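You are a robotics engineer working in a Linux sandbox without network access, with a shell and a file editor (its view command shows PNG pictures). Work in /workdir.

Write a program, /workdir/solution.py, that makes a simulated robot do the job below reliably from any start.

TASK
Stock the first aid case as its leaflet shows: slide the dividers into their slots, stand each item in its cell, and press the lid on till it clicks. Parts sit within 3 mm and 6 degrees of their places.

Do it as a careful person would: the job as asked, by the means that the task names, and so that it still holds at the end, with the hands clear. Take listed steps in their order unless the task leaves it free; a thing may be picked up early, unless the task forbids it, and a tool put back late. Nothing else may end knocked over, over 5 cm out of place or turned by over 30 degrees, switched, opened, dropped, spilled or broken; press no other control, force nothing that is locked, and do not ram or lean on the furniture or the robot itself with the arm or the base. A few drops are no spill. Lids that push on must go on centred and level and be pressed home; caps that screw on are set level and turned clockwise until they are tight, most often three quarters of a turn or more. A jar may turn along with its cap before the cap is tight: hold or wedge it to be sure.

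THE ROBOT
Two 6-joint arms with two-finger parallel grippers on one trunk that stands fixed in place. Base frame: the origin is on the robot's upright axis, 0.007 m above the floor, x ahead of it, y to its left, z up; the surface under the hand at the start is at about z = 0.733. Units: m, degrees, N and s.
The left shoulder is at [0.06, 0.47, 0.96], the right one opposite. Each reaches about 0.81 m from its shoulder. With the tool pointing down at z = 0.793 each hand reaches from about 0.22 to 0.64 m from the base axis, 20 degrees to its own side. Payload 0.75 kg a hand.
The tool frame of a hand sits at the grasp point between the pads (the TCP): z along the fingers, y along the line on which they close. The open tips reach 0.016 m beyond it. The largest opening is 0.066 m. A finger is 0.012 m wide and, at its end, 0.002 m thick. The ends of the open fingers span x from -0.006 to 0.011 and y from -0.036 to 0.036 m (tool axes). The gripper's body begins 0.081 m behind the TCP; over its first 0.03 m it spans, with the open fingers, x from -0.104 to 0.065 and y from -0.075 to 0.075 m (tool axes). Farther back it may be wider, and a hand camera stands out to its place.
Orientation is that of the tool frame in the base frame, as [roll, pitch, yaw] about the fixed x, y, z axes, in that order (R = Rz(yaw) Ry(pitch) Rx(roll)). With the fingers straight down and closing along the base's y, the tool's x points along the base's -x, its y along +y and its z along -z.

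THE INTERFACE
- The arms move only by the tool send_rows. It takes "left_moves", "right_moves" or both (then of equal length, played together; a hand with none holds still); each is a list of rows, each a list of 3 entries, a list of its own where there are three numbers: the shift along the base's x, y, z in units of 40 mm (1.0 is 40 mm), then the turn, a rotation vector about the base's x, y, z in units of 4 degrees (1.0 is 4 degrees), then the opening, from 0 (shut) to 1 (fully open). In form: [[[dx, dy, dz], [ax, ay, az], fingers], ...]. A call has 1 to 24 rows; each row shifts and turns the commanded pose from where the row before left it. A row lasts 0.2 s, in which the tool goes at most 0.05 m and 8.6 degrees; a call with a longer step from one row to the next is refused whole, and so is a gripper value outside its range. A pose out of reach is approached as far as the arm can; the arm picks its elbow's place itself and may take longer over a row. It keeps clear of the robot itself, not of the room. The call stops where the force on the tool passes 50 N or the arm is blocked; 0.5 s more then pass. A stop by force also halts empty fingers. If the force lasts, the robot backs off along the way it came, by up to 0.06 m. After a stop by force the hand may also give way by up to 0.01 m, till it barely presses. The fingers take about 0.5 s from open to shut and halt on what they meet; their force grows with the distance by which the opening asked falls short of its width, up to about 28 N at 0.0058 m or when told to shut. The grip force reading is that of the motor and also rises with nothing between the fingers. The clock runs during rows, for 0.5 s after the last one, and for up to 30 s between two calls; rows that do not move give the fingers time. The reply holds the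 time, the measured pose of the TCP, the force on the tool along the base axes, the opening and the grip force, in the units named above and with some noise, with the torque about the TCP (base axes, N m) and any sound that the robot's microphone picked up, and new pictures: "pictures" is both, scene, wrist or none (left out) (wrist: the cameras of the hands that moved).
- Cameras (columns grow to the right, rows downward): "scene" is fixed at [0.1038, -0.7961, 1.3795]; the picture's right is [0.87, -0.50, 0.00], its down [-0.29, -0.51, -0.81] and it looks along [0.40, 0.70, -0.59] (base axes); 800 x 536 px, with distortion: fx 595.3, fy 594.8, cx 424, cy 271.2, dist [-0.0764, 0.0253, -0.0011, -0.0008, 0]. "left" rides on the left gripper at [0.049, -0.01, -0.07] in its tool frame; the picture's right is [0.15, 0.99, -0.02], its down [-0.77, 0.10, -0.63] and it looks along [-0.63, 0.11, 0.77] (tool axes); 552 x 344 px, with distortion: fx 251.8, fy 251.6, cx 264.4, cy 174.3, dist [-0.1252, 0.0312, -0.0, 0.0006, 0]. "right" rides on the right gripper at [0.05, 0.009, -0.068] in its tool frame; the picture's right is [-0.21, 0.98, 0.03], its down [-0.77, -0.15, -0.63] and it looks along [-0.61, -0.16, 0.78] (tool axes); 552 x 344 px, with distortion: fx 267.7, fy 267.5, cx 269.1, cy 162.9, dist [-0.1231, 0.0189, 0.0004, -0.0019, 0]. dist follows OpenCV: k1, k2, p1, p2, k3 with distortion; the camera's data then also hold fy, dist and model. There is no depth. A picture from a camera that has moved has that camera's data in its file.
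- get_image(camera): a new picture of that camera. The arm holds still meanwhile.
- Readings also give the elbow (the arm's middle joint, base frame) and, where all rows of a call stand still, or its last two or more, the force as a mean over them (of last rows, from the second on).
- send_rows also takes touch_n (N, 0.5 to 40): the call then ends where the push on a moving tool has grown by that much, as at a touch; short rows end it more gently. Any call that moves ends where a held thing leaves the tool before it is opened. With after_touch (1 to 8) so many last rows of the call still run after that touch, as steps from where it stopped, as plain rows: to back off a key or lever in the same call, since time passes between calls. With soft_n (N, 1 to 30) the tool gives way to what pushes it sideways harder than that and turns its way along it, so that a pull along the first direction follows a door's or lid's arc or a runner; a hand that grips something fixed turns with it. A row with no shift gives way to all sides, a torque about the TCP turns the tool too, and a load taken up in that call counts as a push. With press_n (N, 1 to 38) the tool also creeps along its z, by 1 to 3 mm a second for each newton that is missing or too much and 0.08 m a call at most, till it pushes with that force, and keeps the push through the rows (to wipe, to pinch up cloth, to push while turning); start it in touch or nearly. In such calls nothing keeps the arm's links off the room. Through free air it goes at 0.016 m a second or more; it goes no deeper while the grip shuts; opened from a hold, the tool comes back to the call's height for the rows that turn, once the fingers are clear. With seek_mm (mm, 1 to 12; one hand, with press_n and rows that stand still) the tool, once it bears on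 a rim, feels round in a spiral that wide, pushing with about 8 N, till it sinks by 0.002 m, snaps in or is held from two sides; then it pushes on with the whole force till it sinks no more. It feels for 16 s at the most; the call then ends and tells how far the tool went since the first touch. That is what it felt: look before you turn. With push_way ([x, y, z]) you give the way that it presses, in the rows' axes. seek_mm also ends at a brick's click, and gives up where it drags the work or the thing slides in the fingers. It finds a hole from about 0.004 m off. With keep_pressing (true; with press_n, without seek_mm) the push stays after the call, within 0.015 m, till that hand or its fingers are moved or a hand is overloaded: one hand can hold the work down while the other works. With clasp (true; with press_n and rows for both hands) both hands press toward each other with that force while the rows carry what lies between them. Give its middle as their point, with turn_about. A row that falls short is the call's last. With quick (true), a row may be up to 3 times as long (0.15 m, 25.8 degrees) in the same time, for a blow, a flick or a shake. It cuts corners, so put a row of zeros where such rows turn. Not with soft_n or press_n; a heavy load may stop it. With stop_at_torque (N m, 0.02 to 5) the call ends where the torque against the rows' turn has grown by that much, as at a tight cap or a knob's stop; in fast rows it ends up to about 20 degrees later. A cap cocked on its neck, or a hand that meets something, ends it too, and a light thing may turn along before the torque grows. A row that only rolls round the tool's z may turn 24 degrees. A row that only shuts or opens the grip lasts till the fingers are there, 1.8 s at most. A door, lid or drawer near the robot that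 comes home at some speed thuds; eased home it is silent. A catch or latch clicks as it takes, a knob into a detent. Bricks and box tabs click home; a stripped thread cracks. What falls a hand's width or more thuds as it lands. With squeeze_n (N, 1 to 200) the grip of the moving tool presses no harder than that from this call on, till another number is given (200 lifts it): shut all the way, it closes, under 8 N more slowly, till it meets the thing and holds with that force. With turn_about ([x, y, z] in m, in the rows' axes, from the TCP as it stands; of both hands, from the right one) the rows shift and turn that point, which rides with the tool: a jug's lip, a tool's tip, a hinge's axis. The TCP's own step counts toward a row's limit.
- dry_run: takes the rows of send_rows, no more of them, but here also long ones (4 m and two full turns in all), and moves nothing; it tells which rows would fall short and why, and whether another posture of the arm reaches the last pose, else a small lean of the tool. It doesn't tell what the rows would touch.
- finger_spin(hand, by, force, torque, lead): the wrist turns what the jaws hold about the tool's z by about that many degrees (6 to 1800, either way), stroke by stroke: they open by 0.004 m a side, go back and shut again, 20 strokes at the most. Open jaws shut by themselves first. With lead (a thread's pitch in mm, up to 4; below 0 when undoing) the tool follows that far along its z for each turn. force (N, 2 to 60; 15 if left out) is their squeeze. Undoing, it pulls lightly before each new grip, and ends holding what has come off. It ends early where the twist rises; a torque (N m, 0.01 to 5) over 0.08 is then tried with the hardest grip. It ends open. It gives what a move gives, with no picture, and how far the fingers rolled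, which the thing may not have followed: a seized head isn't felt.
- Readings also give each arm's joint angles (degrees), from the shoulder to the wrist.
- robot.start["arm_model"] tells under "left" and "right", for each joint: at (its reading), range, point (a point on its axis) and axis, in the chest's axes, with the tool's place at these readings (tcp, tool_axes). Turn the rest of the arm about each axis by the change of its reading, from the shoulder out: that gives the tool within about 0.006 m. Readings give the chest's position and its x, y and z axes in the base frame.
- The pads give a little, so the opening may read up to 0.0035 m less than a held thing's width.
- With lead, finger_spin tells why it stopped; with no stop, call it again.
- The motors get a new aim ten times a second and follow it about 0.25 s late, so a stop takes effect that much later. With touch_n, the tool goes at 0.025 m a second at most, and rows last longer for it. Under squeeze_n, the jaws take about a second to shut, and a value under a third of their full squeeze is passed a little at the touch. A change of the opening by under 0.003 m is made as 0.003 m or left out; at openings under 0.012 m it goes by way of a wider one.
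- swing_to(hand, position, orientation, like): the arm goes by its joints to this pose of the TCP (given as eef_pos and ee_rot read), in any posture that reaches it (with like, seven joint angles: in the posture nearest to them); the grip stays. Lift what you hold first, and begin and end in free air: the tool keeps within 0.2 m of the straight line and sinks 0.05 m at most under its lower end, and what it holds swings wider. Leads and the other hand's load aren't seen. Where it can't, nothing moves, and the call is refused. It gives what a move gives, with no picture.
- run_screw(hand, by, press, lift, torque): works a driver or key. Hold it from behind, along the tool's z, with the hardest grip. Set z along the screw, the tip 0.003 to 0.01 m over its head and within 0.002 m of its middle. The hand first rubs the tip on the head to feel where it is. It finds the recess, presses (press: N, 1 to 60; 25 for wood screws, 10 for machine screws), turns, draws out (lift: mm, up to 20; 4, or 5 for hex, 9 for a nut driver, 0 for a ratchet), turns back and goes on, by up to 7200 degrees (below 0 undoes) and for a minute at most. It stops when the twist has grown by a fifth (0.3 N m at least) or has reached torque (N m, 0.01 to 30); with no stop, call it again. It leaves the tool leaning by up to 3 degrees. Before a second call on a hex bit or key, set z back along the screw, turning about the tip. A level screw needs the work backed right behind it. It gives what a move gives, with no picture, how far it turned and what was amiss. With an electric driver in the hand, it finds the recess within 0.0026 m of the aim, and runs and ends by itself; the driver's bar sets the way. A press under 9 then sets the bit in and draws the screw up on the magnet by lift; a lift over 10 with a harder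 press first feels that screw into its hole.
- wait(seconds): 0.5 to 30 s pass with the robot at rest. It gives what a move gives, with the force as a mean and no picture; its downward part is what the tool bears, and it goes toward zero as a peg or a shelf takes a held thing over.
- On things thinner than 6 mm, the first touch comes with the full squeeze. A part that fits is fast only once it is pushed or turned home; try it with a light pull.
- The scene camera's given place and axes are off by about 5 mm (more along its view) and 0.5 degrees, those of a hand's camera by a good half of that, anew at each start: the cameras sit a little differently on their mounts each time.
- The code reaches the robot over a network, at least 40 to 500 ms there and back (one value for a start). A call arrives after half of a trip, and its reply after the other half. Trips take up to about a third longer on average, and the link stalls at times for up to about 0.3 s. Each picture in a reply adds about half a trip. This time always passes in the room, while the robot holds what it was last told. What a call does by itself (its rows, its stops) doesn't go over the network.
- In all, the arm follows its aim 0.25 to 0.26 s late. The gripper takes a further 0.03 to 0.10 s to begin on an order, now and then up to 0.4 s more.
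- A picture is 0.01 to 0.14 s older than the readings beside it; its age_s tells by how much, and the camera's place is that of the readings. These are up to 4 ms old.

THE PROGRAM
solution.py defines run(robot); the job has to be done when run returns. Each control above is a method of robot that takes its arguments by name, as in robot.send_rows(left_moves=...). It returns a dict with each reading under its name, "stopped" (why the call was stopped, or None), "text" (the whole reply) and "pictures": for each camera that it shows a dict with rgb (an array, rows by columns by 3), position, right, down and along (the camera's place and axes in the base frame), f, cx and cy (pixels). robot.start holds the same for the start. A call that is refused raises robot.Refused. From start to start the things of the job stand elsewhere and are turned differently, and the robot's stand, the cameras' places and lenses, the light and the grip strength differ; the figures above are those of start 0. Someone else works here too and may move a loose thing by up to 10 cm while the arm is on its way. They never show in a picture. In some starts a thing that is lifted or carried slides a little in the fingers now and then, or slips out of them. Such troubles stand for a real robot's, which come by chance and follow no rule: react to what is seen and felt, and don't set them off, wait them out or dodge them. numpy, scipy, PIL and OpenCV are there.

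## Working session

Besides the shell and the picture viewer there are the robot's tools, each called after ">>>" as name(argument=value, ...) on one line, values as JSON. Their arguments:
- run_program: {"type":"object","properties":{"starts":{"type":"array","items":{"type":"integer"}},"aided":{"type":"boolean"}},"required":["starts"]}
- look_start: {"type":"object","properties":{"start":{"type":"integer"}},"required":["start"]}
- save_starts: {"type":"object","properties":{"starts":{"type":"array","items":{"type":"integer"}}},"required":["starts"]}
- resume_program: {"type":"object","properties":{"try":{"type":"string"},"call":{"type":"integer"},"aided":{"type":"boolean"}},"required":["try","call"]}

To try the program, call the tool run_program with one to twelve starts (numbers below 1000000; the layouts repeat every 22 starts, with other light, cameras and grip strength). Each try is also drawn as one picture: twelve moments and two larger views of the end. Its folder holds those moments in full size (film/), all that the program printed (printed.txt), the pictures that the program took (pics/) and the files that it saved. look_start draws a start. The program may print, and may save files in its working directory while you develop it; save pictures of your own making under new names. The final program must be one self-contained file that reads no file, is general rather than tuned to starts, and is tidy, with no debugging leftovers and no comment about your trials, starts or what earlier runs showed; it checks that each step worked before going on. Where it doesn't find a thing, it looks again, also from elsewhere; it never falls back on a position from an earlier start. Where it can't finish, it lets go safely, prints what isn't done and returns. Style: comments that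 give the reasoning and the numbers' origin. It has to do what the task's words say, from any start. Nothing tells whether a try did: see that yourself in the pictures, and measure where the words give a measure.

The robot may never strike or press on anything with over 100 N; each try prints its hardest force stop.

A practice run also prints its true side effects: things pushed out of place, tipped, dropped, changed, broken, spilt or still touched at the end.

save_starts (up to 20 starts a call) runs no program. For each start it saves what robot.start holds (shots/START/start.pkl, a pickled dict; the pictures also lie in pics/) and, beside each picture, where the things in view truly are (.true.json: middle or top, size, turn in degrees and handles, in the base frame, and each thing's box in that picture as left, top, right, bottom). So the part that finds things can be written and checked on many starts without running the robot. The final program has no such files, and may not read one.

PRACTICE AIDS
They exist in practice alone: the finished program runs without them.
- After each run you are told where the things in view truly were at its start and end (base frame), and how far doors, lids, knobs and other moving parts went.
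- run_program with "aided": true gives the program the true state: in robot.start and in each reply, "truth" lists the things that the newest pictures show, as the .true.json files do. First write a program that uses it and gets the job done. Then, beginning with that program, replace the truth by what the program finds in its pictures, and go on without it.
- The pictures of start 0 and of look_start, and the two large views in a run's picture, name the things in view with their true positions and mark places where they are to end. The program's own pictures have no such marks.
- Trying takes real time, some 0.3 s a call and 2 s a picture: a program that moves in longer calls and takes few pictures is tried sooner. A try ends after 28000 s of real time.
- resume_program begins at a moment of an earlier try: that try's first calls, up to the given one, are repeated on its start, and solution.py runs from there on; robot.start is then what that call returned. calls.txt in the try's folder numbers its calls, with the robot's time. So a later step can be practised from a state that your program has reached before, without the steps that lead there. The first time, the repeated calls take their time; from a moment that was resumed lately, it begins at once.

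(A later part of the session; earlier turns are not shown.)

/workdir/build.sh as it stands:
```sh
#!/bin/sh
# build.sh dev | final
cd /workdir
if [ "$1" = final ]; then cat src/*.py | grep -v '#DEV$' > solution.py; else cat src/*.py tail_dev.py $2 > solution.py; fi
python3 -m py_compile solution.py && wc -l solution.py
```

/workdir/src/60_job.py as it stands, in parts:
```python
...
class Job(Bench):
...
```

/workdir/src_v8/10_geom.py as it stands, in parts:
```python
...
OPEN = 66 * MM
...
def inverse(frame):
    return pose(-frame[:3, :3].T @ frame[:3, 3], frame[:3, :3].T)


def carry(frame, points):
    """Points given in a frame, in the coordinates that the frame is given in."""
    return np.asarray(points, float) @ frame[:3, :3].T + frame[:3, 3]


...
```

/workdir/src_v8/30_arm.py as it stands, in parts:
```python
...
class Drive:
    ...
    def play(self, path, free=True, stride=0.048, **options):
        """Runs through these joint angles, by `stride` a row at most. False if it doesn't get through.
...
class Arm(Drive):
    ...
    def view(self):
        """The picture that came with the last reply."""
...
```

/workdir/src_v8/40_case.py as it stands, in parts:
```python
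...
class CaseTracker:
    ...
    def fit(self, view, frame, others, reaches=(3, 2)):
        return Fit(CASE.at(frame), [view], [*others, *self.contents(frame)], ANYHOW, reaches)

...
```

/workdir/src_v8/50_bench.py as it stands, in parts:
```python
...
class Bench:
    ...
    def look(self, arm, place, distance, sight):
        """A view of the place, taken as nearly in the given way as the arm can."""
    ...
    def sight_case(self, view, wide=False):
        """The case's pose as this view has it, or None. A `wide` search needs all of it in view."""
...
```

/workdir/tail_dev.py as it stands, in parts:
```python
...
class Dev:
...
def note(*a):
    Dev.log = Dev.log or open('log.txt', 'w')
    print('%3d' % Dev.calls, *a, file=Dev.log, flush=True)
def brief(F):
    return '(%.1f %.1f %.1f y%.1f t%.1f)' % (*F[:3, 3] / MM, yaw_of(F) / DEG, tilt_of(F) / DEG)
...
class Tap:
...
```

```bash
cd /workdir && sed -n 1,215p src/50_bench.py
```

```text
# ----------------------------------------------------------------------------
# What is known of the table, and the looking that it takes
# ----------------------------------------------------------------------------

# Ways to look at a place: slant from the vertical, bearing from the shoulder's, and roll (degrees).
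SIGHTS = np.array(list(itertools.product(range(5, 66, 10), range(-75, 76, 15), range(-60, 61, 15))))
ALL_ROUND = [(20, 0, 0), (45, -40, 40), (30, -30, -50), (45, 40, -40), (30, 30, 50)]
FROM_ABOVE = [(5, 0, 0), (25, -45, 15), (25, 45, -15)]
NUDGED = np.diag([4 * MM, 4 * MM, 2 * MM, 0.5 * DEG, 0.5 * DEG, 3 * DEG])
SHIFTED = np.diag([4 * MM, 4 * MM, 3 * MM, 0, 0, 5 * DEG])
TUMBLED = np.diag([5 * MM, 5 * MM, 6 * MM, 10 * DEG, 10 * DEG, 6 * DEG])


class Bench:
    def __init__(self, robot):
        self.left, self.right = self.arms = [Arm(robot, side) for side in ('left', 'right')]
        self.tracker = CaseTracker(self.arms)
        self.unseen = [UNSEEN.at(self.case.frame)]
        self.trays, self.leaflet = [], []
        self.seats = []         # all parts as they are to sit in the case, in the order of the work
        self.seated = self.tracker.seated
        self.loose = []         # parts that have been found and aren't in their seats
        self.gripped = set()    # the kinds of part that the fingers have closed on
        self.borders = None     # of the part of the table that is known to be there
        self.at_work = list(self.arms)

    @property
    def case(self):
        return self.tracker.case

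    @property
    def empty_seats(self):
        return [seat for seat in self.seats if seat not in self.seated]

    @property
    def missing(self):
        return (collections.Counter(seat.kind for seat in self.empty_seats)
                - collections.Counter(thing.kind for thing in self.loose))

    @property
    def free_arms(self):
        return [arm for arm in self.arms if not arm.held]

    def is_outside(self, thing):
        return self.case.distance([thing.place])[0] > 0.01

    def hiders(self, without=None):
        things = self.case, *self.tracker.contents(self.case.frame), *self.loose, *self.leaflet
        return [thing for thing in things if thing is not without]

    def terrain(self, without=None):
        return Terrain(self.tracker.table, [DECK, *self.hiders(without), *self.trays, *self.unseen])

    def park(self, arm):
        up = arm.chain.within_reach(raised(arm.tool, max(0, self.tracker.table + 0.2 - arm.tool[2, 3])))
        arm.cross(up, arm.home)
        self.at_work.remove(arm)

    def withdraw(self):
        for arm in list(self.at_work):
            self.park(arm)

    def has_room(self, arm, tool):
        return arm.chain.reaches(tool) and self.terrain().clearance(tool, arm.skin(arm.gap, load=False))[0] > 0

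    def travel(self, arm, goal, **options):
        """Goes up, across at the least height that clears everything, and down. One arm works at a time."""
        for other in set(self.at_work) - {arm}:
            self.park(other)
        self.at_work = [arm]
        terrain, skin = self.terrain(), arm.skin(max(arm.gap, arm.opening))
        slip = 0.015 if arm.held else 0         # with the margin, as far as a load can slide down in the fingers
        for height in max(arm.tool[2, 3], goal[2, 3]) + np.arange(0, 0.2, 0.015):
            ends = [arm.chain.within_reach(raised(end, height - end[2, 3])) for end in (arm.tool, goal)]
            if terrain.clearance(raised(arm.chain.line(*ends, 0.012), -slip), skin).min() > 0.02:
                break
        corners = [corner for corner, end in zip(ends, (arm.tool, goal)) if corner[2, 3] > end[2, 3] + MM]
        arm.cross(*corners, goal, **options)

    def look(self, arm, place, distance, sight):
        """A view of the place, taken as nearly in the given way as the arm can."""
        axis = unit(TIP / 2 - arm.mount[:3, 3])         # the line of sight between the fingers
        plumb = pose(turn=unit(np.cross(UP, DOWN @ axis)) * np.arccos(axis[2]))[:3, :3] @ DOWN
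        bearing = np.arctan2(*(place - arm.chain.shoulder)[1::-1])
        slant, turn, roll = SIGHTS.T * DEG
        tools = np.tile(np.eye(4), (5, len(SIGHTS), 1, 1))
        tools[..., :3, :3] = Rotation.from_euler('ZYZ', np.c_[bearing + turn, -slant, roll]).as_matrix() @ plumb
        stretches = np.array([[1], [1.15], [1.3], [1.55], [1.9]])
        aims = arm.mount[:3, 3] + axis * stretches * distance
        tools[..., :3, 3] = place - np.einsum('knij,kj->kni', tools[..., :3, :3], aims)
        costs = np.sum(((SIGHTS - sight) / [20, 45, 45]) ** 2, 1) + ((stretches - 1) / 0.3) ** 2
        fair = arm.chain.slack(tools) > 2 * DEG
        tools = tools[fair][np.argsort(costs[fair])]
        terrain, skin = self.terrain(), arm.skin(OPEN)
        for tool in tools:
            if terrain.clearance(tool, skin)[0] > 0.02:
                arm.opening = OPEN
                self.travel(arm, tool, pictures='wrist')
                return arm.view()
        return None

    def looks(self, arm, place, distance, sights):
        return (view for sight in sights if (view := self.look(arm, place, distance, sight)))

    def sight_case(self, view, wide=False):
        """The case's pose as this view has it, or None. A `wide` search needs all of it in view."""
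        held = view.arm.held
        others = self.loose + ([held.sign.at(view.tool @ held.frame)] if held else [])
        fit = self.tracker.match(view, self.case.frame, others, 0.005 if wide else 0.06)
        if wide:
            if fit.support < 0.66:
                fit = max([fit, *self.tracker.search(view, 0.33, others)], key=lambda fit: fit.quality)
            found = fit.support > 0.58 and fit.count > 100
        else:
            self.tracker.doubt(2 * MM, 1 * DEG)
            found = fit.support > 0.5 and np.linalg.norm(fit.thing.place - self.case.place) < 16 * MM
        show('case', fit)  #DEV
        if found and fit.count > 50 and self.tracker.absorb(view, fit):
            return Fit(self.case, [view], fit.others, NUDGED, (4, 3, 2)).thing.frame
        note('CASE NOT SEEN')  #DEV
        return None

    def find_case(self):
        for arm in sorted(self.free_arms, key=lambda arm: arm not in self.at_work):
            for view in self.looks(arm, self.case.middle, 0.3, FROM_ABOVE):
                before = self.case.place
                if self.sight_case(view, wide=True) is not None and np.linalg.norm(self.case.place - before) < 0.015:
                    return
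        raise Mishap('the case is not to be seen')

    def calibrate(self, arm):
        """Finds the camera's mount and white, and the joints' zeros, in views of the case all round."""
        views, whites = [], []
        mounted = False
        for sight in ALL_ROUND[:1] + ALL_ROUND * 2:
            view = self.look(arm, self.case.middle, 0.26 if views else 0.36, sight)
            mounted = mounted or view and arm.find_mount([view])
            if view and mounted and self.sight_case(view, wide=True) is not None:
                views.append(view)
                rgb = covered(view, self.case)['white'] * arm.white
                rgb = rgb[rgb.max(1) < 248]
                rgb = rgb[rgb.sum(1) >= np.median(rgb.sum(1))]
                whites.append(np.median(rgb / rgb.mean(1, keepdims=True), 0))
                arm.white = np.median(whites, 0)
                self.unseen = [UNSEEN.at(self.case.frame)]
                if len(views) > len(ALL_ROUND):
                    for view in views:
                        view.refresh()
                    return views
        raise Mishap(f'the case is not to be seen from the {arm.side} hand')

    def spot(self, thing, views):
        """The best fit of a big thing that stands on the table, within 20 cm and 40 degrees of its pose."""
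        yaws = yaw_of(thing.frame) + np.arange(-40, 41, 2) * DEG
        guesses = Scan(views, thing.place, 0.33).candidates(thing.at(pose(self.tracker.table * UP)), yaws, 24)
        return max((Fit(guess, views, self.hiders(), ON_TABLE, (12, 8, 4, 3)) for guess in (thing, *guesses)
                    if np.linalg.norm(guess.place - thing.place) < 0.2), key=lambda fit: fit.evidence)

    def measure_tray(self, tray, views):
        """The trays come in various sizes, so each side is shifted to where the views confirm it best."""
        frame = raised(tray.frame, self.tracker.table - tray.place[2])
        sides = np.transpose(span(tray.size[:2] / MM))
        for side in np.eye(4).reshape(4, 2, 2):
            sides = max((sides + by * side for by in range(-24, 25, 3)), key=lambda sides: Fit(
                make_tray(*sides).at(frame), views, self.loose, 0.02 * ON_TABLE, (3,)).support)
        return make_tray(*sides).at(frame)

    def read_leaflet(self, views):
        """The parts at their seats, once two views of the drawing agree on them."""
        guess, readings = LEAFLET.at(self.case.frame @ pose((0, 0.2, 0))), []
        for sight in ((55, 0, 0), (55, -30, 0), (45, 30, 0)):
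            views += self.looks(self.right, guess.place + 0.05 * UP, 0.3, [sight])
            fit = self.spot(guess, views)
            if fit.support > 0.7:
                break
        self.leaflet = [fit.thing]
        for arm in self.right, self.left:
            sights = (55, 0, 0), (45, arm.sign * 30, 0), (35, 0, 15), (55, -arm.sign * 30, 0)
            for view in self.looks(arm, (fit.thing.frame @ PANEL)[:3, 3], 0.2, sights):
                close = Fit(fit.thing, [view], (), np.diag(spread(3 * MM, 0.5 * DEG)), (6, 3, 2))
                show('panel', close)  #DEV
                if close.support > 0.6 and (seats := read_drawing(view, close.thing)):
                    readings.append([seat.name for seat in seats])
                    if readings[-1] in readings[:-1]:
                        return seats
        raise Mishap('the leaflet cannot be read')

    def recognise(self, parts, views, place, fallen=False, least=0.0):
        """Adds such missing parts as the views show round the place, in this quality, to the loose ones."""
        scan, fits, parts = Scan(views, place, 0.26), [], list(filter(self.missing.get, parts))
        for part in dict.fromkeys(parts + [part.squeezed for part in parts if part in self.gripped]):
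            # What has fallen may lie on any face, also in the case or on top of it.
            rests = [raised(rest, height * MM) for rest in part.rests for height in (0, 18, RIM)]
            for rest in rests if fallen else rests[:1]:
                yaws = np.arange(0, 360 if tilt_of(rest) else 180 if len(part.turns) == 2 else 1, 5) * DEG
                resting = part.at(raised(rest, self.tracker.table + TRAY_FLOOR))
                for guess in scan.candidates(resting, yaws, 4 + sum(seat.kind is part.kind for seat in self.seats)):
                    fits.append(best_fit(guess, views, self.hiders(), TUMBLED if fallen else SHIFTED))
        for fit in sorted(fits, key=lambda fit: -fit.quality):
            thing, inner, others = fit.thing, fit.thing.inner_points, self.hiders()
            # No two things are in one place, and a thin divider mustn't be found again just beside itself.
            overlaps = (other.distance(inner) < (5 if other.name == thing.name else 1) * MM for other in others)
            if self.missing[thing.kind] and all(overlap.mean() < 0.2 for overlap in overlaps):
                if fallen and self.is_outside(thing) and tilt_of(thing.frame) < 7 * DEG:        # it can't float
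                    standing = upright(*thing.place[:2], self.tracker.table + TRAY_FLOOR, yaw_of(thing.frame))
                    thing = best_fit(thing.at(standing), views, others, SHIFTED).thing
                fit = Fit(thing, views, others, SHIFTED, (3, 2))
                sign = Fit(thing.sign.at(fit.thing.frame), views, others, SHIFTED, (2,))    # the lid's body is faint
                show(fit.thing.name, fit, save=False)  #DEV
                if sign.confirmed and sign.count > 40 and fit.support + sign.support > 1 and sign.quality > least:
                    self.loose.append(fit.thing)
        show_all(views, self.loose)  #DEV
```

```bash
cd /workdir && sed -n 215,300p src/50_bench.py; grep -n -A28 'def plan_shift' src/45_plan.py; cat exp_b.py | head -30
```

```text
    def survey(self):
        """Finds the case, the leaflet behind it, and the trays with the parts to its right and left."""
        self.trays, self.leaflet, self.loose = [], [], []
        self.withdraw()
        self.calibrate(self.left)
        self.seats = self.read_leaflet(self.calibrate(self.right)) + [LID.at(LID_SEAT)]
        for arm, parts in ((self.right, [DIVIDER, LID]), (self.left, ITEMS)):
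            tray = TRAYS[arm.side].at(self.case.frame @ pose((-arm.sign * 0.31, -0.05, 0)))
            views = list(self.looks(arm, tray.place, 0.38, FROM_ABOVE[:1]))
            tray = self.spot(tray, views).thing
            views += self.looks(arm, carry(tray.frame, [0, -tray.size[1] / 5, 0]), 0.3, FROM_ABOVE)
            self.recognise(parts, views, tray.place)
            middle = np.mean([thing.place for thing in self.loose if thing.kind in parts] or [tray.place], 0)
            tray = self.spot(tray.at(pose(middle - tray.place) @ tray.frame), views).thing
            if np.linalg.norm(tray.place - middle) > 0.12:
                raise Mishap(f'no tray shows under the parts on the {arm.side}')
            self.trays.append(self.measure_tray(tray, views))
        note('missing', [part.name for part in self.missing.elements()])  #DEV
        # The trays stand on the table, so all that lies between them is table too.
        corners = np.concatenate([carry(thing.frame, thing.corners) for thing in (*self.trays, self.case)])
        self.borders = ConvexHull(corners[:, :2]).equations

    def search(self, near):
        """Looks for the missing parts: first near the place, then on the trays, then farther out."""
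        places = [near, *(tray.place for tray in self.trays), self.case.place]
        places += [place + (x, y, 0) for place in places[:3] for x, y in ((0, 0.15), (0, -0.15))]
        for place in places:
            if not self.missing:
                return
            note('SEARCH', [part.name for part in self.missing.elements()], place / MM)  #DEV
            place = np.r_[place[:2], self.tracker.table]
            arm = min(self.free_arms, key=lambda arm: np.linalg.norm(place - arm.chain.shoulder))
            if not (views := list(self.looks(arm, place, 0.3, FROM_ABOVE))):
                continue
            # Whatever moved one part may have moved its neighbours and their tray.
            for thing in [thing for thing in self.loose if np.linalg.norm(thing.place - place) < 0.2]:
                fit = best_fit(thing, views, self.hiders(thing), NUDGED)
                if fit.count > 40:
                    self.loose.remove(thing)
                    self.loose += [fit.thing] * bool(fit.confirmed)
            for k, tray in enumerate(self.trays):
                if np.linalg.norm(tray.place - place) < 0.2 and (fit := self.spot(tray, views)).support > 0.55:
                    self.trays[k] = fit.thing
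            # A box on its side fits fairly as one that stands; but among many poses some fit fairly by chance.
            for fallen, least in (False, 0.62), (True, 0.42), (False, 0):
                self.recognise(self.missing, views, place, fallen, least)
188:def plan_shift(arms, thing, goal, terrain):
189-    """The easiest move that turns the thing no more than it must."""
190-    return easiest([sum(grip_costs(arm, thing, end, terrain) for end in (thing.frame, goal)) for arm in arms],
191-                   arms, thing, goal)
192-
193-
194-def least_effort(frames, arm, part):
195-    """For each of these poses of the case, the effort of the easiest grip on the seated part."""
196-    tools = (part.frame @ part.turns[::len(part.turns) // 2, None] @ part.grips[part.plain]).reshape(-1, 4, 4)
197-    return effort(arm, part, frames[:, None] @ tools).min(1)

def work(self):
    arm = self.left; thing = [t for t in self.loose if 'elastic' in t.name][0]; self.loose.remove(thing)
    def tr(): return [np.array(t['centre']) * 1000 for t in Dev.truth if 'elastic' in t['name']]
    def see(tag):
        nonlocal thing
        self.loose.append(thing); v = self.look(arm, thing.middle, 0.17, (5, 0, 0)); self.loose.remove(thing)
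        f = max((Fit(thing, [v], (), NUDGED, (12, 8, 5, 3, 2), (a, b, 0, 0, 0, 0)) for a in (-2, 0, 2) for b in (-2, 0, 2)), key=lambda f: f.quality); show(tag, f); thing = f.thing
    for sq, shut, lean, head in ((1, 0, 0, -25), (1.5, 0, 25, 60), (2, 0, 25, 20), (3, 0, 25, 60)):
        see('before')
        tool = hand_pose(thing.place + 0.035 * UP, head * DEG, lean * DEG) @ pose(-TIP)
        arm.opening = 0.052; arm.move(raised(tool, 0.06), raised(tool, .03), pace=.02); arm.move(tool, pace=.008); a = tr()
        arm.grip(shut, squeeze_n=sq); note('G', sq, arm.gap, arm.reply['left_gripper_force'], a, tr())
        for h in (.04, .08, .04, 0.001):
            arm.move(raised(tool, h), pace=.015); note('G  ', h, arm.gap, arm.reply['left_gripper_force'], tr())
        arm.grip(.055); arm.move(raised(tool, .05))
        see('after')
        for _ in range(3): arm.read(arm.robot.wait(seconds=30))
    see('before')
Job.work = work
```

```bash
cd /workdir && cat > exp_roll.py <<'EOF'

# ---- experiment: views of the seated roll ----
FORCE = 2
ROLLS = []
def show(tag, fit, save=True):
    note('   fit', tag, brief(fit.thing.frame), 's%.2f c%.2f n%d' % (fit.support, fit.colouring, fit.count))
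def show_all(views, things): pass
class Lean(list):
    def append(self, e): e[2]['pictures'] = {}; list.append(self, e)
_tap_init = Tap.__init__
def _init(self, robot):
    _tap_init(self, robot); self.replies = Lean()
Tap.__init__ = _init
_inspect = Job.inspect
def inspect(self, arm, seats, distance, leeway=0.0):
    if len(seats) == 1 and seats[0].soft:
        seat = seats[0]; part = self.seated[seat]; rec = dict(call=Dev.calls, tries=self.tries[seat], seat=seat.frame, guess=part.frame, views=[], others=[(t.name, t.frame) for t in self.seated.values() if t is not part], clamp=arm.clamp)
        def keep(tag, view):
            if view is None: return
            case = self.sight_case(view)
            rec['views'].append(dict(tag=tag, seen=case is not None, png=cv2.imencode('.png', view.raw)[1], side=view.arm.side, white=view.arm.white, mount=view.arm.mount, tool=inverse(self.case.frame if case is None else case) @ view.tool, gap=view.gap, focal=view.focal, centre=view.centre, distortion=view.distortion))
        rec['tool'] = inverse(self.case.frame) @ arm.tool
        place = carry(self.case.frame, seat.middle)
        cal = copy.deepcopy(self.tracker.estimate)
        arm.opening = OPEN; arm.play([], free=False, pictures='wrist'); keep('release', arm.view())
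        for sight in (5, 0, 0), (25, 60, -30), (25, -60, 30):
            keep('close', self.look(arm, place, 0.14, sight))
        self.tracker.estimate = cal
        for sight in (25, 30, -30), (15, -45, 15), (35, 0, 30):
            keep('std', self.look(arm, place, 0.2, sight))
        rec['truth'] = arm.robot.get_image(camera='scene')['truth']
        ROLLS.append(rec); pickle.dump(ROLLS, open('roll.pkl', 'wb'))
    _inspect(self, arm, seats, distance, leeway)
Job.inspect = inspect
_put_on = Job.put_on
def put_on(self, arm, seat):
    hover = self.hover
    def hover2(*a):
        r = hover(*a); arm.robot.get_image(camera='scene'); return r
    self.hover = hover2
    try: _put_on(self, arm, seat)
    finally: del self.hover
Job.put_on = put_on
EOF
./build.sh dev exp_roll.py
```

```text
2390 solution.py
```

>>> run_program(starts=[251,274,244,340,341,342,343,344,345,346], aided=true)

```text
start 251: the program crashed; ended at 1546 s after 564 calls; force stops 0; side effects: none; picture: runs/081_start251/film.png
truly, at the start (base frame, m): first aid case middle [0.557, -0.07, 0.765], turned -104.0 degrees; case divider middle [0.405, -0.236, 0.772], turned 75.0 degrees; case divider middle [0.348, -0.321, 0.772], turned 70.0 degrees; case divider middle [0.341, -0.349, 0.772], turned 68.0 degrees; case divider middle [0.303, -0.414, 0.772], turned 61.0 degrees; case divider middle [0.456, -0.293, 0.772], turned 72.0 degrees; case divider middle [0.402, -0.336, 0.772], turned 44.0 degrees; case divider middle [0.404, -0.379, 0.772], turned 59.0 degrees; case divider middle [0.38, -0.429, 0.772], turned 43.0 degrees; eye wash bottle middle [0.458, 0.302, 0.784], turned 55.0 degrees; burn gel jar middle [0.445, 0.247, 0.778], turned -148.0 degrees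; bandage strip box middle [0.505, 0.123, 0.783], turned 70.0 degrees; gauze pad box middle [0.606, 0.223, 0.779], turned 157.0 degrees; elastic bandage middle [0.405, 0.17, 0.777]; exam glove box middle [0.599, 0.307, 0.781], turned 82.0 degrees; iodine bottle middle [0.485, 0.172, 0.785], turned -43.0 degrees
truly, at the end (base frame, m): first aid case middle [0.44, -0.019, 0.765], turned -25.0 degrees; case divider middle [0.455, 0.013, 0.774], turned 155.0 degrees; case divider middle [0.425, -0.051, 0.774], turned 155.0 degrees; case divider middle [0.493, -0.082, 0.775], turned 155.0 degrees; case divider middle [0.403, -0.04, 0.774], turned 155.0 degrees; case divider middle [0.409, 0.033, 0.775], turned 155.0 degrees; case divider middle [0.545, -0.029, 0.775], turned 155.0 degrees; case divider middle [0.357, -0.019, 0.775], turned 155.0 degrees; case divider middle [0.5, -0.008, 0.775], turned 155.0 degrees; eye wash bottle middle [0.334, -0.009, 0.787], turned 105.0 degrees; burn gel jar middle [0.38, -0.03, 0.78], turned -130.0 degrees; bandage strip box middle [0.412, -0.046, 0.785], turned 155.0 degrees; gauze pad box middle [0.458, -0.067, 0.781], turned 156.0 degrees; elastic bandage middle [0.513, -0.093, 0.779]; exam glove box middle [0.374, 0.05, 0.783], turned 155.0 degrees; iodine bottle middle [0.431, 0.023, 0.787], turned -6.0 degrees
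The case is stocked, its lid has clicked home, and the hands are clear.
Traceback (most recent call last):
  File "solution.py", line 2346, in run
    pickle.dump((robot.start, tap.replies), open('replies.pkl', 'wb')); pickle.dump(Dev.fits, open('fits.pkl', 'wb'))
    ~~~~~~~~~~~^^^^^^^^^^^^^^^^^^^^^^^^^^^^^^^^^^^^^^^^^^^^^^^^^^^^^^^
_pickle.PicklingError: Can't pickle <class '<run_path>.Lean'>: import of module '<run_path>' failed

start 274: the program crashed; ended at 1671 s after 590 calls; force stops 0; side effects: none; picture: runs/081_start274/film.png
truly, at the start (base frame, m): first aid case middle [0.452, -0.003, 0.753], turned -101.0 degrees; case divider middle [0.285, -0.203, 0.76], turned 90.0 degrees; case divider middle [0.277, -0.279, 0.76], turned 84.0 degrees; case divider middle [0.274, -0.325, 0.76], turned 66.0 degrees; case divider middle [0.281, -0.389, 0.76], turned 99.0 degrees; case divider middle [0.354, -0.2, 0.76], turned 79.0 degrees; case divider middle [0.339, -0.268, 0.76], turned 91.0 degrees; case divider middle [0.342, -0.327, 0.76], turned 71.0 degrees; case divider middle [0.33, -0.414, 0.76], turned 84.0 degrees; eye wash bottle middle [0.408, 0.336, 0.772], turned 128.0 degrees; burn gel jar middle [0.317, 0.434, 0.766], turned 68.0 degrees; bandage strip box middle [0.397, 0.229, 0.771], turned 74.0 degrees; gauze pad box middle [0.491, 0.417, 0.767], turned -32.0 degrees; elastic bandage middle [0.331, 0.233, 0.765]; exam glove box middle [0.584, 0.322, 0.765], turned 78.0 degrees; iodine bottle middle [0.322, 0.358, 0.773], turned -131.0 degrees
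truly, at the end (base frame, m): first aid case middle [0.362, 0.03, 0.753], turned -3.0 degrees; case divider middle [0.363, 0.065, 0.762], turned 178.0 degrees; case divider middle [0.361, -0.004, 0.762], turned 178.0 degrees; case divider middle [0.436, -0.007, 0.762], turned 177.0 degrees; case divider middle [0.336, -0.003, 0.762], turned 177.0 degrees; case divider middle [0.314, 0.067, 0.762], turned 178.0 degrees; case divider middle [0.413, 0.063, 0.762], turned 177.0 degrees; case divider middle [0.464, 0.061, 0.762], turned 178.0 degrees; case divider middle [0.286, -0.001, 0.762], turned 177.0 degrees; eye wash bottle middle [0.261, -0.002, 0.774], turned 141.0 degrees; burn gel jar middle [0.311, -0.003, 0.768], turned 49.0 degrees; bandage strip box middle [0.347, -0.004, 0.773], turned 177.0 degrees; gauze pad box middle [0.398, -0.009, 0.769], turned -3.0 degrees; elastic bandage middle [0.462, -0.009, 0.767]; exam glove box middle [0.276, 0.069, 0.771], turned 178.0 degrees; iodine bottle middle [0.339, 0.066, 0.775], turned -89.0 degrees
The case is stocked, its lid has clicked home, and the hands are clear.
Traceback (most recent call last):
  File "solution.py", line 2346, in run
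    pickle.dump((robot.start, tap.replies), open('replies.pkl', 'wb')); pickle.dump(Dev.fits, open('fits.pkl', 'wb'))
    ~~~~~~~~~~~^^^^^^^^^^^^^^^^^^^^^^^^^^^^^^^^^^^^^^^^^^^^^^^^^^^^^^^
_pickle.PicklingError: Can't pickle <class '<run_path>.Lean'>: import of module '<run_path>' failed

start 244: the program crashed; ended at 1538 s after 546 calls; force stops 0; side effects: none; picture: runs/081_start244/film.png
truly, at the start (base frame, m): first aid case middle [0.566, 0.146, 0.768], turned -77.0 degrees; case divider middle [0.454, -0.133, 0.776], turned 89.0 degrees; case divider middle [0.454, -0.171, 0.776], turned 95.0 degrees; case divider middle [0.488, -0.215, 0.776], turned 114.0 degrees; case divider middle [0.516, -0.286, 0.776], turned 108.0 degrees; case divider middle [0.518, -0.094, 0.776], turned -72.0 degrees; case divider middle [0.531, -0.153, 0.776], turned 90.0 degrees; case divider middle [0.553, -0.203, 0.776], turned 112.0 degrees; case divider middle [0.574, -0.303, 0.776], turned 122.0 degrees; eye wash bottle middle [0.41, 0.567, 0.787], turned 116.0 degrees; burn gel jar middle [0.33, 0.521, 0.781], turned 116.0 degrees; bandage strip box middle [0.518, 0.387, 0.786], turned -88.0 degrees; gauze pad box middle [0.475, 0.563, 0.782], turned -104.0 degrees; elastic bandage middle [0.41, 0.472, 0.78]; exam glove box middle [0.509, 0.474, 0.784], turned -51.0 degrees; iodine bottle middle [0.347, 0.458, 0.788], turned 177.0 degrees
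truly, at the end (base frame, m): first aid case middle [0.409, 0.078, 0.768], turned -71.0 degrees; case divider middle [0.425, 0.136, 0.778], turned 109.0 degrees; case divider middle [0.459, 0.043, 0.778], turned 109.0 degrees; case divider middle [0.376, 0.066, 0.778], turned 109.0 degrees; case divider middle [0.401, -0.005, 0.778], turned 109.0 degrees; case divider middle [0.475, -0.005, 0.778], turned -71.0 degrees; case divider middle [0.442, 0.089, 0.778], turned 109.0 degrees; case divider middle [0.351, 0.137, 0.778], turned 109.0 degrees; case divider middle [0.368, 0.09, 0.778], turned 109.0 degrees; eye wash bottle middle [0.342, 0.16, 0.79], turned 77.0 degrees; burn gel jar middle [0.359, 0.112, 0.784], turned 50.0 degrees; bandage strip box middle [0.372, 0.079, 0.789], turned -71.0 degrees; gauze pad box middle [0.388, 0.031, 0.785], turned 110.0 degrees; elastic bandage middle [0.41, -0.028, 0.781]; exam glove box middle [0.413, 0.172, 0.787], turned -71.0 degrees; iodine bottle middle [0.434, 0.112, 0.791], turned -176.0 degrees
The case is stocked, its lid has clicked home, and the hands are clear.
Traceback (most recent call last):
  File "solution.py", line 2346, in run
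    pickle.dump((robot.start, tap.replies), open('replies.pkl', 'wb')); pickle.dump(Dev.fits, open('fits.pkl', 'wb'))
    ~~~~~~~~~~~^^^^^^^^^^^^^^^^^^^^^^^^^^^^^^^^^^^^^^^^^^^^^^^^^^^^^^^
_pickle.PicklingError: Can't pickle <class '<run_path>.Lean'>: import of module '<run_path>' failed

start 340: the program crashed; ended at 1286 s after 536 calls; force stops 0; side effects: none; picture: runs/081_start340/film.png
truly, at the start (base frame, m): first aid case middle [0.452, -0.003, 0.753], turned -101.0 degrees; case divider middle [0.285, -0.203, 0.76], turned 90.0 degrees; case divider middle [0.277, -0.279, 0.76], turned 84.0 degrees; case divider middle [0.274, -0.325, 0.76], turned 66.0 degrees; case divider middle [0.281, -0.389, 0.76], turned 99.0 degrees; case divider middle [0.354, -0.2, 0.76], turned 79.0 degrees; case divider middle [0.339, -0.268, 0.76], turned 91.0 degrees; case divider middle [0.342, -0.327, 0.76], turned 71.0 degrees; case divider middle [0.33, -0.414, 0.76], turned 84.0 degrees; eye wash bottle middle [0.408, 0.336, 0.772], turned 128.0 degrees; burn gel jar middle [0.317, 0.434, 0.766], turned 68.0 degrees; bandage strip box middle [0.397, 0.229, 0.771], turned 74.0 degrees; gauze pad box middle [0.491, 0.417, 0.767], turned -32.0 degrees; elastic bandage middle [0.331, 0.233, 0.765]; exam glove box middle [0.584, 0.322, 0.765], turned 78.0 degrees; iodine bottle middle [0.322, 0.358, 0.773], turned -131.0 degrees
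truly, at the end (base frame, m): first aid case middle [0.365, 0.028, 0.753], turned -4.0 degrees; case divider middle [0.367, 0.062, 0.762], turned 176.0 degrees; case divider middle [0.363, -0.008, 0.762], turned 176.0 degrees; case divider middle [0.437, -0.012, 0.762], turned 176.0 degrees; case divider middle [0.338, -0.006, 0.762], turned 176.0 degrees; case divider middle [0.317, 0.065, 0.762], turned 176.0 degrees; case divider middle [0.417, 0.059, 0.762], turned 176.0 degrees; case divider middle [0.466, 0.055, 0.762], turned 176.0 degrees; case divider middle [0.287, -0.002, 0.762], turned 176.0 degrees; eye wash bottle middle [0.263, -0.001, 0.774], turned 111.0 degrees; burn gel jar middle [0.313, -0.005, 0.768], turned 49.0 degrees; bandage strip box middle [0.35, -0.006, 0.773], turned 176.0 degrees; gauze pad box middle [0.399, -0.011, 0.769], turned -4.0 degrees; elastic bandage middle [0.462, -0.014, 0.767]; exam glove box middle [0.279, 0.069, 0.771], turned 176.0 degrees; iodine bottle middle [0.341, 0.064, 0.775], turned -100.0 degrees
The case is stocked, its lid has clicked home, and the hands are clear.
Traceback (most recent call last):
  File "solution.py", line 2346, in run
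    pickle.dump((robot.start, tap.replies), open('replies.pkl', 'wb')); pickle.dump(Dev.fits, open('fits.pkl', 'wb'))
    ~~~~~~~~~~~^^^^^^^^^^^^^^^^^^^^^^^^^^^^^^^^^^^^^^^^^^^^^^^^^^^^^^^
_pickle.PicklingError: Can't pickle <class '<run_path>.Lean'>: import of module '<run_path>' failed

start 341: the program crashed; ended at 1579 s after 579 calls; force stops 0; side effects: none; picture: runs/081_start341/film.png
truly, at the start (base frame, m): first aid case middle [0.499, 0.023, 0.761], turned -94.0 degrees; case divider middle [0.305, -0.15, 0.768], turned 66.0 degrees; case divider middle [0.304, -0.202, 0.768], turned 86.0 degrees; case divider middle [0.268, -0.311, 0.768], turned 98.0 degrees; case divider middle [0.271, -0.351, 0.768], turned 81.0 degrees; case divider middle [0.353, -0.183, 0.768], turned 89.0 degrees; case divider middle [0.34, -0.251, 0.768], turned 97.0 degrees; case divider middle [0.349, -0.299, 0.768], turned 81.0 degrees; case divider middle [0.339, -0.345, 0.768], turned 89.0 degrees; eye wash bottle middle [0.492, 0.35, 0.781], turned -111.0 degrees; burn gel jar middle [0.421, 0.432, 0.775], turned -96.0 degrees; bandage strip box middle [0.543, 0.236, 0.78], turned 75.0 degrees; gauze pad box middle [0.554, 0.318, 0.776], turned 169.0 degrees; elastic bandage middle [0.393, 0.263, 0.774]; exam glove box middle [0.559, 0.394, 0.778], turned -88.0 degrees; iodine bottle middle [0.481, 0.411, 0.782], turned -114.0 degrees
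truly, at the end (base frame, m): first aid case middle [0.353, 0.039, 0.761], turned 79.0 degrees; case divider middle [0.319, 0.046, 0.77], turned -101.0 degrees; case divider middle [0.329, 0.095, 0.77], turned -101.0 degrees; case divider middle [0.338, 0.144, 0.77], turned 79.0 degrees; case divider middle [0.373, -0.041, 0.77], turned -101.0 degrees; case divider middle [0.309, -0.003, 0.77], turned -101.0 degrees; case divider middle [0.382, 0.008, 0.77], turned -101.0 degrees; case divider middle [0.402, 0.106, 0.77], turned -101.0 degrees; case divider middle [0.387, 0.033, 0.77], turned 79.0 degrees; eye wash bottle middle [0.37, -0.066, 0.782], turned -3.0 degrees; burn gel jar middle [0.378, -0.017, 0.776], turned -149.0 degrees; bandage strip box middle [0.385, 0.02, 0.781], turned 79.0 degrees; gauze pad box middle [0.395, 0.069, 0.777], turned 79.0 degrees; elastic bandage middle [0.407, 0.131, 0.775]; exam glove box middle [0.302, -0.041, 0.779], turned -101.0 degrees; iodine bottle middle [0.314, 0.02, 0.783], turned -150.0 degrees
Trying again, as the eye wash bottle is not where it was.
The case is stocked, its lid has clicked home, and the hands are clear.
Traceback (most recent call last):
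  File "solution.py", line 2346, in run
    pickle.dump((robot.start, tap.replies), open('replies.pkl', 'wb')); pickle.dump(Dev.fits, open('fits.pkl', 'wb'))
    ~~~~~~~~~~~^^^^^^^^^^^^^^^^^^^^^^^^^^^^^^^^^^^^^^^^^^^^^^^^^^^^^^^
_pickle.PicklingError: Can't pickle <class '<run_path>.Lean'>: import of module '<run_path>' failed

start 342: the program crashed; ended at 1362 s after 438 calls; force stops 0; side effects: none; picture: runs/081_start342/film.png
truly, at the start (base frame, m): first aid case middle [0.533, 0.135, 0.767], turned -82.0 degrees; case divider middle [0.4, -0.086, 0.775], turned 91.0 degrees; case divider middle [0.4, -0.137, 0.775], turned 93.0 degrees; case divider middle [0.395, -0.205, 0.775], turned 96.0 degrees; case divider middle [0.393, -0.263, 0.775], turned 99.0 degrees; case divider middle [0.454, -0.073, 0.775], turned 87.0 degrees; case divider middle [0.477, -0.157, 0.775], turned 92.0 degrees; case divider middle [0.474, -0.237, 0.775], turned 72.0 degrees; case divider middle [0.456, -0.296, 0.775], turned 83.0 degrees; eye wash bottle middle [0.434, 0.376, 0.787], turned -126.0 degrees; burn gel jar middle [0.464, 0.523, 0.781], turned 114.0 degrees; bandage strip box middle [0.542, 0.363, 0.786], turned -102.0 degrees; gauze pad box middle [0.529, 0.544, 0.782], turned 144.0 degrees; elastic bandage middle [0.368, 0.33, 0.781]; exam glove box middle [0.526, 0.43, 0.784], turned 102.0 degrees; iodine bottle middle [0.433, 0.478, 0.788], turned 38.0 degrees
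truly, at the end (base frame, m): first aid case middle [0.428, 0.054, 0.767], turned 6.0 degrees; case divider middle [0.375, 0.083, 0.777], turned -174.0 degrees; case divider middle [0.474, 0.094, 0.777], turned -174.0 degrees; case divider middle [0.407, 0.016, 0.777], turned -174.0 degrees; case divider middle [0.506, 0.028, 0.777], turned -174.0 degrees; case divider middle [0.425, 0.089, 0.777], turned -174.0 degrees; case divider middle [0.358, 0.011, 0.777], turned -174.0 degrees; case divider middle [0.524, 0.099, 0.777], turned -174.0 degrees; case divider middle [0.432, 0.019, 0.777], turned -174.0 degrees; burn gel jar middle [0.464, 0.523, 0.781], turned 114.0 degrees; gauze pad box middle [0.529, 0.544, 0.782], turned 144.0 degrees; elastic bandage middle [0.528, 0.029, 0.782]; exam glove box middle [0.526, 0.43, 0.784], turned 102.0 degrees; iodine bottle middle [0.433, 0.478, 0.788], turned 38.0 degrees; cotton ball jar middle [0.38, 0.538, 0.781], turned 38.0 degrees; cold spray can middle [0.39, 0.417, 0.789], turned 168.0 degrees
Trying again, as the elastic bandage is not where it was.
Trying again, as no grip takes the elastic bandage to its place.
Trying again, as the elastic bandage is not where it was.
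Trying again, as the elastic bandage is not where it was.
Trying again, as the elastic bandage is not where it was.
Not done, as the elastic bandage would not go into its place. Still to be put in place: elastic bandage, exam glove box, iodine bottle, cotton ball jar, cold spray can, alcohol wipe box, eye wash bottle, burn gel jar, bandage strip box, gauze pad box, lid.
Traceback (most recent call last):
  File "solution.py", line 2346, in run
    pickle.dump((robot.start, tap.replies), open('replies.pkl', 'wb')); pickle.dump(Dev.fits, open('fits.pkl', 'wb'))
    ~~~~~~~~~~~^^^^^^^^^^^^^^^^^^^^^^^^^^^^^^^^^^^^^^^^^^^^^^^^^^^^^^^
_pickle.PicklingError: Can't pickle <class '<run_path>.Lean'>: import of module '<run_path>' failed

start 343: the program crashed; ended at 1469 s after 593 calls; force stops 0; side effects: none; picture: runs/081_start343/film.png
truly, at the start (base frame, m): first aid case middle [0.492, 0.231, 0.758], turned -68.0 degrees; case divider middle [0.379, -0.034, 0.765], turned 112.0 degrees; case divider middle [0.363, -0.071, 0.765], turned 103.0 degrees; case divider middle [0.372, -0.132, 0.765], turned 95.0 degrees; case divider middle [0.407, -0.194, 0.765], turned 79.0 degrees; case divider middle [0.425, -0.004, 0.765], turned 88.0 degrees; case divider middle [0.449, -0.093, 0.765], turned 101.0 degrees; case divider middle [0.464, -0.154, 0.765], turned 111.0 degrees; case divider middle [0.454, -0.228, 0.765], turned -90.0 degrees; eye wash bottle middle [0.279, 0.474, 0.777], turned -136.0 degrees; burn gel jar middle [0.262, 0.57, 0.771], turned -137.0 degrees; bandage strip box middle [0.403, 0.398, 0.776], turned 104.0 degrees; gauze pad box middle [0.437, 0.487, 0.772], turned 8.0 degrees; elastic bandage middle [0.371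, 0.471, 0.771]; exam glove box middle [0.424, 0.604, 0.774], turned 95.0 degrees; iodine bottle middle [0.33, 0.578, 0.778], turned 101.0 degrees
truly, at the end (base frame, m): first aid case middle [0.391, 0.112, 0.758], turned 9.0 degrees; case divider middle [0.322, 0.066, 0.767], turned -171.0 degrees; case divider middle [0.385, 0.146, 0.767], turned -171.0 degrees; case divider middle [0.483, 0.163, 0.767], turned -170.0 degrees; case divider middle [0.434, 0.155, 0.767], turned -170.0 degrees; case divider middle [0.335, 0.139, 0.767], turned -171.0 degrees; case divider middle [0.397, 0.077, 0.767], turned -171.0 degrees; case divider middle [0.372, 0.073, 0.767], turned -171.0 degrees; case divider middle [0.47, 0.09, 0.767], turned 9.0 degrees; eye wash bottle middle [0.298, 0.061, 0.779], turned -144.0 degrees; burn gel jar middle [0.347, 0.069, 0.773], turned 178.0 degrees; bandage strip box middle [0.383, 0.075, 0.778], turned -171.0 degrees; gauze pad box middle [0.433, 0.084, 0.774], turned 9.0 degrees; elastic bandage middle [0.497, 0.093, 0.772]; exam glove box middle [0.298, 0.132, 0.776], turned 9.0 degrees; iodine bottle middle [0.361, 0.142, 0.78], turned 139.0 degrees
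Trying again, as the cold spray can has slipped from the fingers.
Trying again, as the cold spray can is not where it was.
The case is stocked, its lid has clicked home, and the hands are clear.
Traceback (most recent call last):
  File "solution.py", line 2346, in run
    pickle.dump((robot.start, tap.replies), open('replies.pkl', 'wb')); pickle.dump(Dev.fits, open('fits.pkl', 'wb'))
    ~~~~~~~~~~~^^^^^^^^^^^^^^^^^^^^^^^^^^^^^^^^^^^^^^^^^^^^^^^^^^^^^^^
_pickle.PicklingError: Can't pickle <class '<run_path>.Lean'>: import of module '<run_path>' failed

start 344: the program crashed; ended at 1417 s after 565 calls; force stops 0; side effects: none; picture: runs/081_start344/film.png
truly, at the start (base frame, m): first aid case middle [0.557, 0.079, 0.761], turned -120.0 degrees; case divider middle [0.329, -0.103, 0.768], turned 67.0 degrees; case divider middle [0.306, -0.174, 0.768], turned 76.0 degrees; case divider middle [0.291, -0.227, 0.768], turned 81.0 degrees; case divider middle [0.269, -0.307, 0.768], turned 70.0 degrees; case divider middle [0.38, -0.142, 0.768], turned 63.0 degrees; case divider middle [0.37, -0.163, 0.768], turned 55.0 degrees; case divider middle [0.372, -0.228, 0.768], turned 80.0 degrees; case divider middle [0.346, -0.325, 0.768], turned 73.0 degrees; eye wash bottle middle [0.539, 0.432, 0.78], turned 51.0 degrees; burn gel jar middle [0.525, 0.358, 0.774], turned 124.0 degrees; bandage strip box middle [0.521, 0.304, 0.779], turned -92.0 degrees; gauze pad box middle [0.607, 0.371, 0.775], turned 169.0 degrees; elastic bandage middle [0.445, 0.315, 0.773]; exam glove box middle [0.626, 0.457, 0.777], turned -135.0 degrees; iodine bottle middle [0.458, 0.47, 0.781], turned -27.0 degrees
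truly, at the end (base frame, m): first aid case middle [0.409, 0.021, 0.761], turned -13.0 degrees; case divider middle [0.368, 0.066, 0.77], turned 167.0 degrees; case divider middle [0.515, 0.032, 0.77], turned -13.0 degrees; case divider middle [0.328, 0.004, 0.77], turned 167.0 degrees; case divider middle [0.376, -0.008, 0.77], turned -13.0 degrees; case divider middle [0.401, -0.013, 0.77], turned 167.0 degrees; case divider middle [0.474, -0.031, 0.77], turned 167.0 degrees; case divider middle [0.417, 0.055, 0.77], turned 167.0 degrees; case divider middle [0.466, 0.043, 0.77], turned 167.0 degrees; eye wash bottle middle [0.303, 0.009, 0.782], turned 82.0 degrees; burn gel jar middle [0.352, -0.003, 0.776], turned 127.0 degrees; bandage strip box middle [0.388, -0.011, 0.781], turned -13.0 degrees; gauze pad box middle [0.437, -0.023, 0.777], turned 166.0 degrees; elastic bandage middle [0.498, -0.037, 0.775]; exam glove box middle [0.331, 0.076, 0.779], turned 167.0 degrees; iodine bottle middle [0.392, 0.061, 0.783], turned -54.0 degrees
The case is stocked, its lid has clicked home, and the hands are clear.
Traceback (most recent call last):
  File "solution.py", line 2346, in run
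    pickle.dump((robot.start, tap.replies), open('replies.pkl', 'wb')); pickle.dump(Dev.fits, open('fits.pkl', 'wb'))
    ~~~~~~~~~~~^^^^^^^^^^^^^^^^^^^^^^^^^^^^^^^^^^^^^^^^^^^^^^^^^^^^^^^
_pickle.PicklingError: Can't pickle <class '<run_path>.Lean'>: import of module '<run_path>' failed

start 345: the program crashed; ended at 1488 s after 550 calls; force stops 0; side effects: none; picture: runs/081_start345/film.png
truly, at the start (base frame, m): first aid case middle [0.506, 0.132, 0.765], turned -84.0 degrees; case divider middle [0.377, -0.145, 0.773], turned 110.0 degrees; case divider middle [0.386, -0.187, 0.773], turned -56.0 degrees; case divider middle [0.408, -0.26, 0.773], turned 111.0 degrees; case divider middle [0.441, -0.312, 0.773], turned 122.0 degrees; case divider middle [0.436, -0.142, 0.773], turned 111.0 degrees; case divider middle [0.465, -0.206, 0.773], turned 112.0 degrees; case divider middle [0.475, -0.23, 0.773], turned 105.0 degrees; case divider middle [0.501, -0.327, 0.773], turned 93.0 degrees; eye wash bottle middle [0.24, 0.392, 0.785], turned -23.0 degrees; burn gel jar middle [0.32, 0.499, 0.779], turned 2.0 degrees; bandage strip box middle [0.43, 0.314, 0.784], turned 98.0 degrees; gauze pad box middle [0.397, 0.523, 0.78], turned 78.0 degrees; elastic bandage middle [0.265, 0.291, 0.778]; exam glove box middle [0.417, 0.426, 0.782], turned -68.0 degrees; iodine bottle middle [0.327, 0.356, 0.786], turned 68.0 degrees
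truly, at the end (base frame, m): first aid case middle [0.386, 0.042, 0.765], turned 14.0 degrees; case divider middle [0.329, 0.064, 0.775], turned -166.0 degrees; case divider middle [0.37, 0.002, 0.775], turned 14.0 degrees; case divider middle [0.467, 0.026, 0.775], turned -166.0 degrees; case divider middle [0.395, 0.008, 0.775], turned -166.0 degrees; case divider middle [0.377, 0.076, 0.775], turned -166.0 degrees; case divider middle [0.322, -0.01, 0.775], turned -166.0 degrees; case divider middle [0.474, 0.1, 0.775], turned -166.0 degrees; case divider middle [0.426, 0.088, 0.775], turned -166.0 degrees; eye wash bottle middle [0.296, -0.017, 0.787], turned -175.0 degrees; burn gel jar middle [0.346, -0.004, 0.781], turned -25.0 degrees; bandage strip box middle [0.381, 0.004, 0.786], turned -166.0 degrees; gauze pad box middle [0.431, 0.017, 0.782], turned -166.0 degrees; elastic bandage middle [0.49, 0.031, 0.78]; exam glove box middle [0.292, 0.055, 0.784], turned 14.0 degrees; iodine bottle middle [0.354, 0.071, 0.788], turned 124.0 degrees
The case is stocked, its lid has clicked home, and the hands are clear.
Traceback (most recent call last):
  File "solution.py", line 2346, in run
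    pickle.dump((robot.start, tap.replies), open('replies.pkl', 'wb')); pickle.dump(Dev.fits, open('fits.pkl', 'wb'))
    ~~~~~~~~~~~^^^^^^^^^^^^^^^^^^^^^^^^^^^^^^^^^^^^^^^^^^^^^^^^^^^^^^^
_pickle.PicklingError: Can't pickle <class '<run_path>.Lean'>: import of module '<run_path>' failed

start 346: the program crashed; ended at 1373 s after 533 calls; force stops 0; side effects: none; picture: runs/081_start346/film.png
truly, at the start (base frame, m): first aid case middle [0.459, 0.116, 0.752], turned -80.0 degrees; case divider middle [0.368, -0.126, 0.759], turned 91.0 degrees; case divider middle [0.388, -0.233, 0.759], turned 109.0 degrees; case divider middle [0.399, -0.276, 0.759], turned 102.0 degrees; case divider middle [0.399, -0.323, 0.759], turned 108.0 degrees; case divider middle [0.437, -0.111, 0.759], turned 101.0 degrees; case divider middle [0.457, -0.219, 0.759], turned 91.0 degrees; case divider middle [0.459, -0.287, 0.759], turned 98.0 degrees; case divider middle [0.47, -0.339, 0.759], turned 101.0 degrees; eye wash bottle middle [0.361, 0.332, 0.771], turned 136.0 degrees; burn gel jar middle [0.256, 0.437, 0.765], turned -120.0 degrees; bandage strip box middle [0.445, 0.333, 0.77], turned -18.0 degrees; gauze pad box middle [0.406, 0.466, 0.766], turned 99.0 degrees; elastic bandage middle [0.345, 0.422, 0.764]; exam glove box middle [0.423, 0.393, 0.768], turned -168.0 degrees; iodine bottle middle [0.298, 0.363, 0.772], turned 55.0 degrees
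truly, at the end (base frame, m): first aid case middle [0.35, 0.049, 0.752], turned -69.0 degrees; case divider middle [0.383, 0.062, 0.761], turned 112.0 degrees; case divider middle [0.309, 0.06, 0.761], turned 111.0 degrees; case divider middle [0.318, 0.037, 0.761], turned 111.0 degrees; case divider middle [0.346, -0.034, 0.761], turned 111.0 degrees; case divider middle [0.365, 0.108, 0.761], turned 111.0 degrees; case divider middle [0.401, 0.015, 0.761], turned 112.0 degrees; case divider middle [0.42, -0.031, 0.761], turned 112.0 degrees; case divider middle [0.291, 0.106, 0.761], turned 111.0 degrees; eye wash bottle middle [0.281, 0.13, 0.773], turned 110.0 degrees; burn gel jar middle [0.3, 0.082, 0.767], turned -160.0 degrees; bandage strip box middle [0.313, 0.048, 0.772], turned -69.0 degrees; gauze pad box middle [0.331, 0.001, 0.768], turned 111.0 degrees; elastic bandage middle [0.354, -0.058, 0.766]; exam glove box middle [0.352, 0.144, 0.77], turned 111.0 degrees; iodine bottle middle [0.375, 0.084, 0.774], turned 32.0 degrees
The case is stocked, its lid has clicked home, and the hands are clear.
Traceback (most recent call last):
  File "solution.py", line 2346, in run
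    pickle.dump((robot.start, tap.replies), open('replies.pkl', 'wb')); pickle.dump(Dev.fits, open('fits.pkl', 'wb'))
    ~~~~~~~~~~~^^^^^^^^^^^^^^^^^^^^^^^^^^^^^^^^^^^^^^^^^^^^^^^^^^^^^^^
_pickle.PicklingError: Can't pickle <class '<run_path>.Lean'>: import of module '<run_path>' failed
```

```bash
cd /workdir && cp final_v6.py solution.py; ls -la runs/081*/r*.pkl; python3 t_lidshift.py 081
```

```text
-rw-r--r-- 1 agent agent 2431097 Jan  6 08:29 runs/081_start244/replies.pkl
-rw-r--r-- 1 agent agent 5935641 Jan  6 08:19 runs/081_start244/roll.pkl
-rw-r--r-- 1 agent agent 2431097 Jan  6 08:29 runs/081_start251/replies.pkl
-rw-r--r-- 1 agent agent 5664914 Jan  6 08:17 runs/081_start251/roll.pkl
-rw-r--r-- 1 agent agent 2431096 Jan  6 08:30 runs/081_start274/replies.pkl
-rw-r--r-- 1 agent agent 6005370 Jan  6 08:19 runs/081_start274/roll.pkl
-rw-r--r-- 1 agent agent 2431095 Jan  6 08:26 runs/081_start340/replies.pkl
-rw-r--r-- 1 agent agent 5780276 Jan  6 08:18 runs/081_start340/roll.pkl
-rw-r--r-- 1 agent agent 2431103 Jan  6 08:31 runs/081_start341/replies.pkl
-rw-r--r-- 1 agent agent 5847537 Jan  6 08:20 runs/081_start341/roll.pkl
-rw-r--r-- 1 agent agent 2431104 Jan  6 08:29 runs/081_start342/replies.pkl
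-rw-r--r-- 1 agent agent 9612839 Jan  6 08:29 runs/081_start342/roll.pkl
-rw-r--r-- 1 agent agent 2431101 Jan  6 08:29 runs/081_start343/replies.pkl
-rw-r--r-- 1 agent agent 6639785 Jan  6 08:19 runs/081_start343/roll.pkl
-rw-r--r-- 1 agent agent 2431103 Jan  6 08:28 runs/081_start344/replies.pkl
-rw-r--r-- 1 agent agent 6619612 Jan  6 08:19 runs/081_start344/roll.pkl
-rw-r--r-- 1 agent agent 2431103 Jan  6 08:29 runs/081_start345/replies.pkl
-rw-r--r-- 1 agent agent 6029308 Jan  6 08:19 runs/081_start345/roll.pkl
-rw-r--r-- 1 agent agent 2431101 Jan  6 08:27 runs/081_start346/replies.pkl
-rw-r--r-- 1 agent agent 6034526 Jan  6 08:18 runs/081_start346/roll.pkl
```

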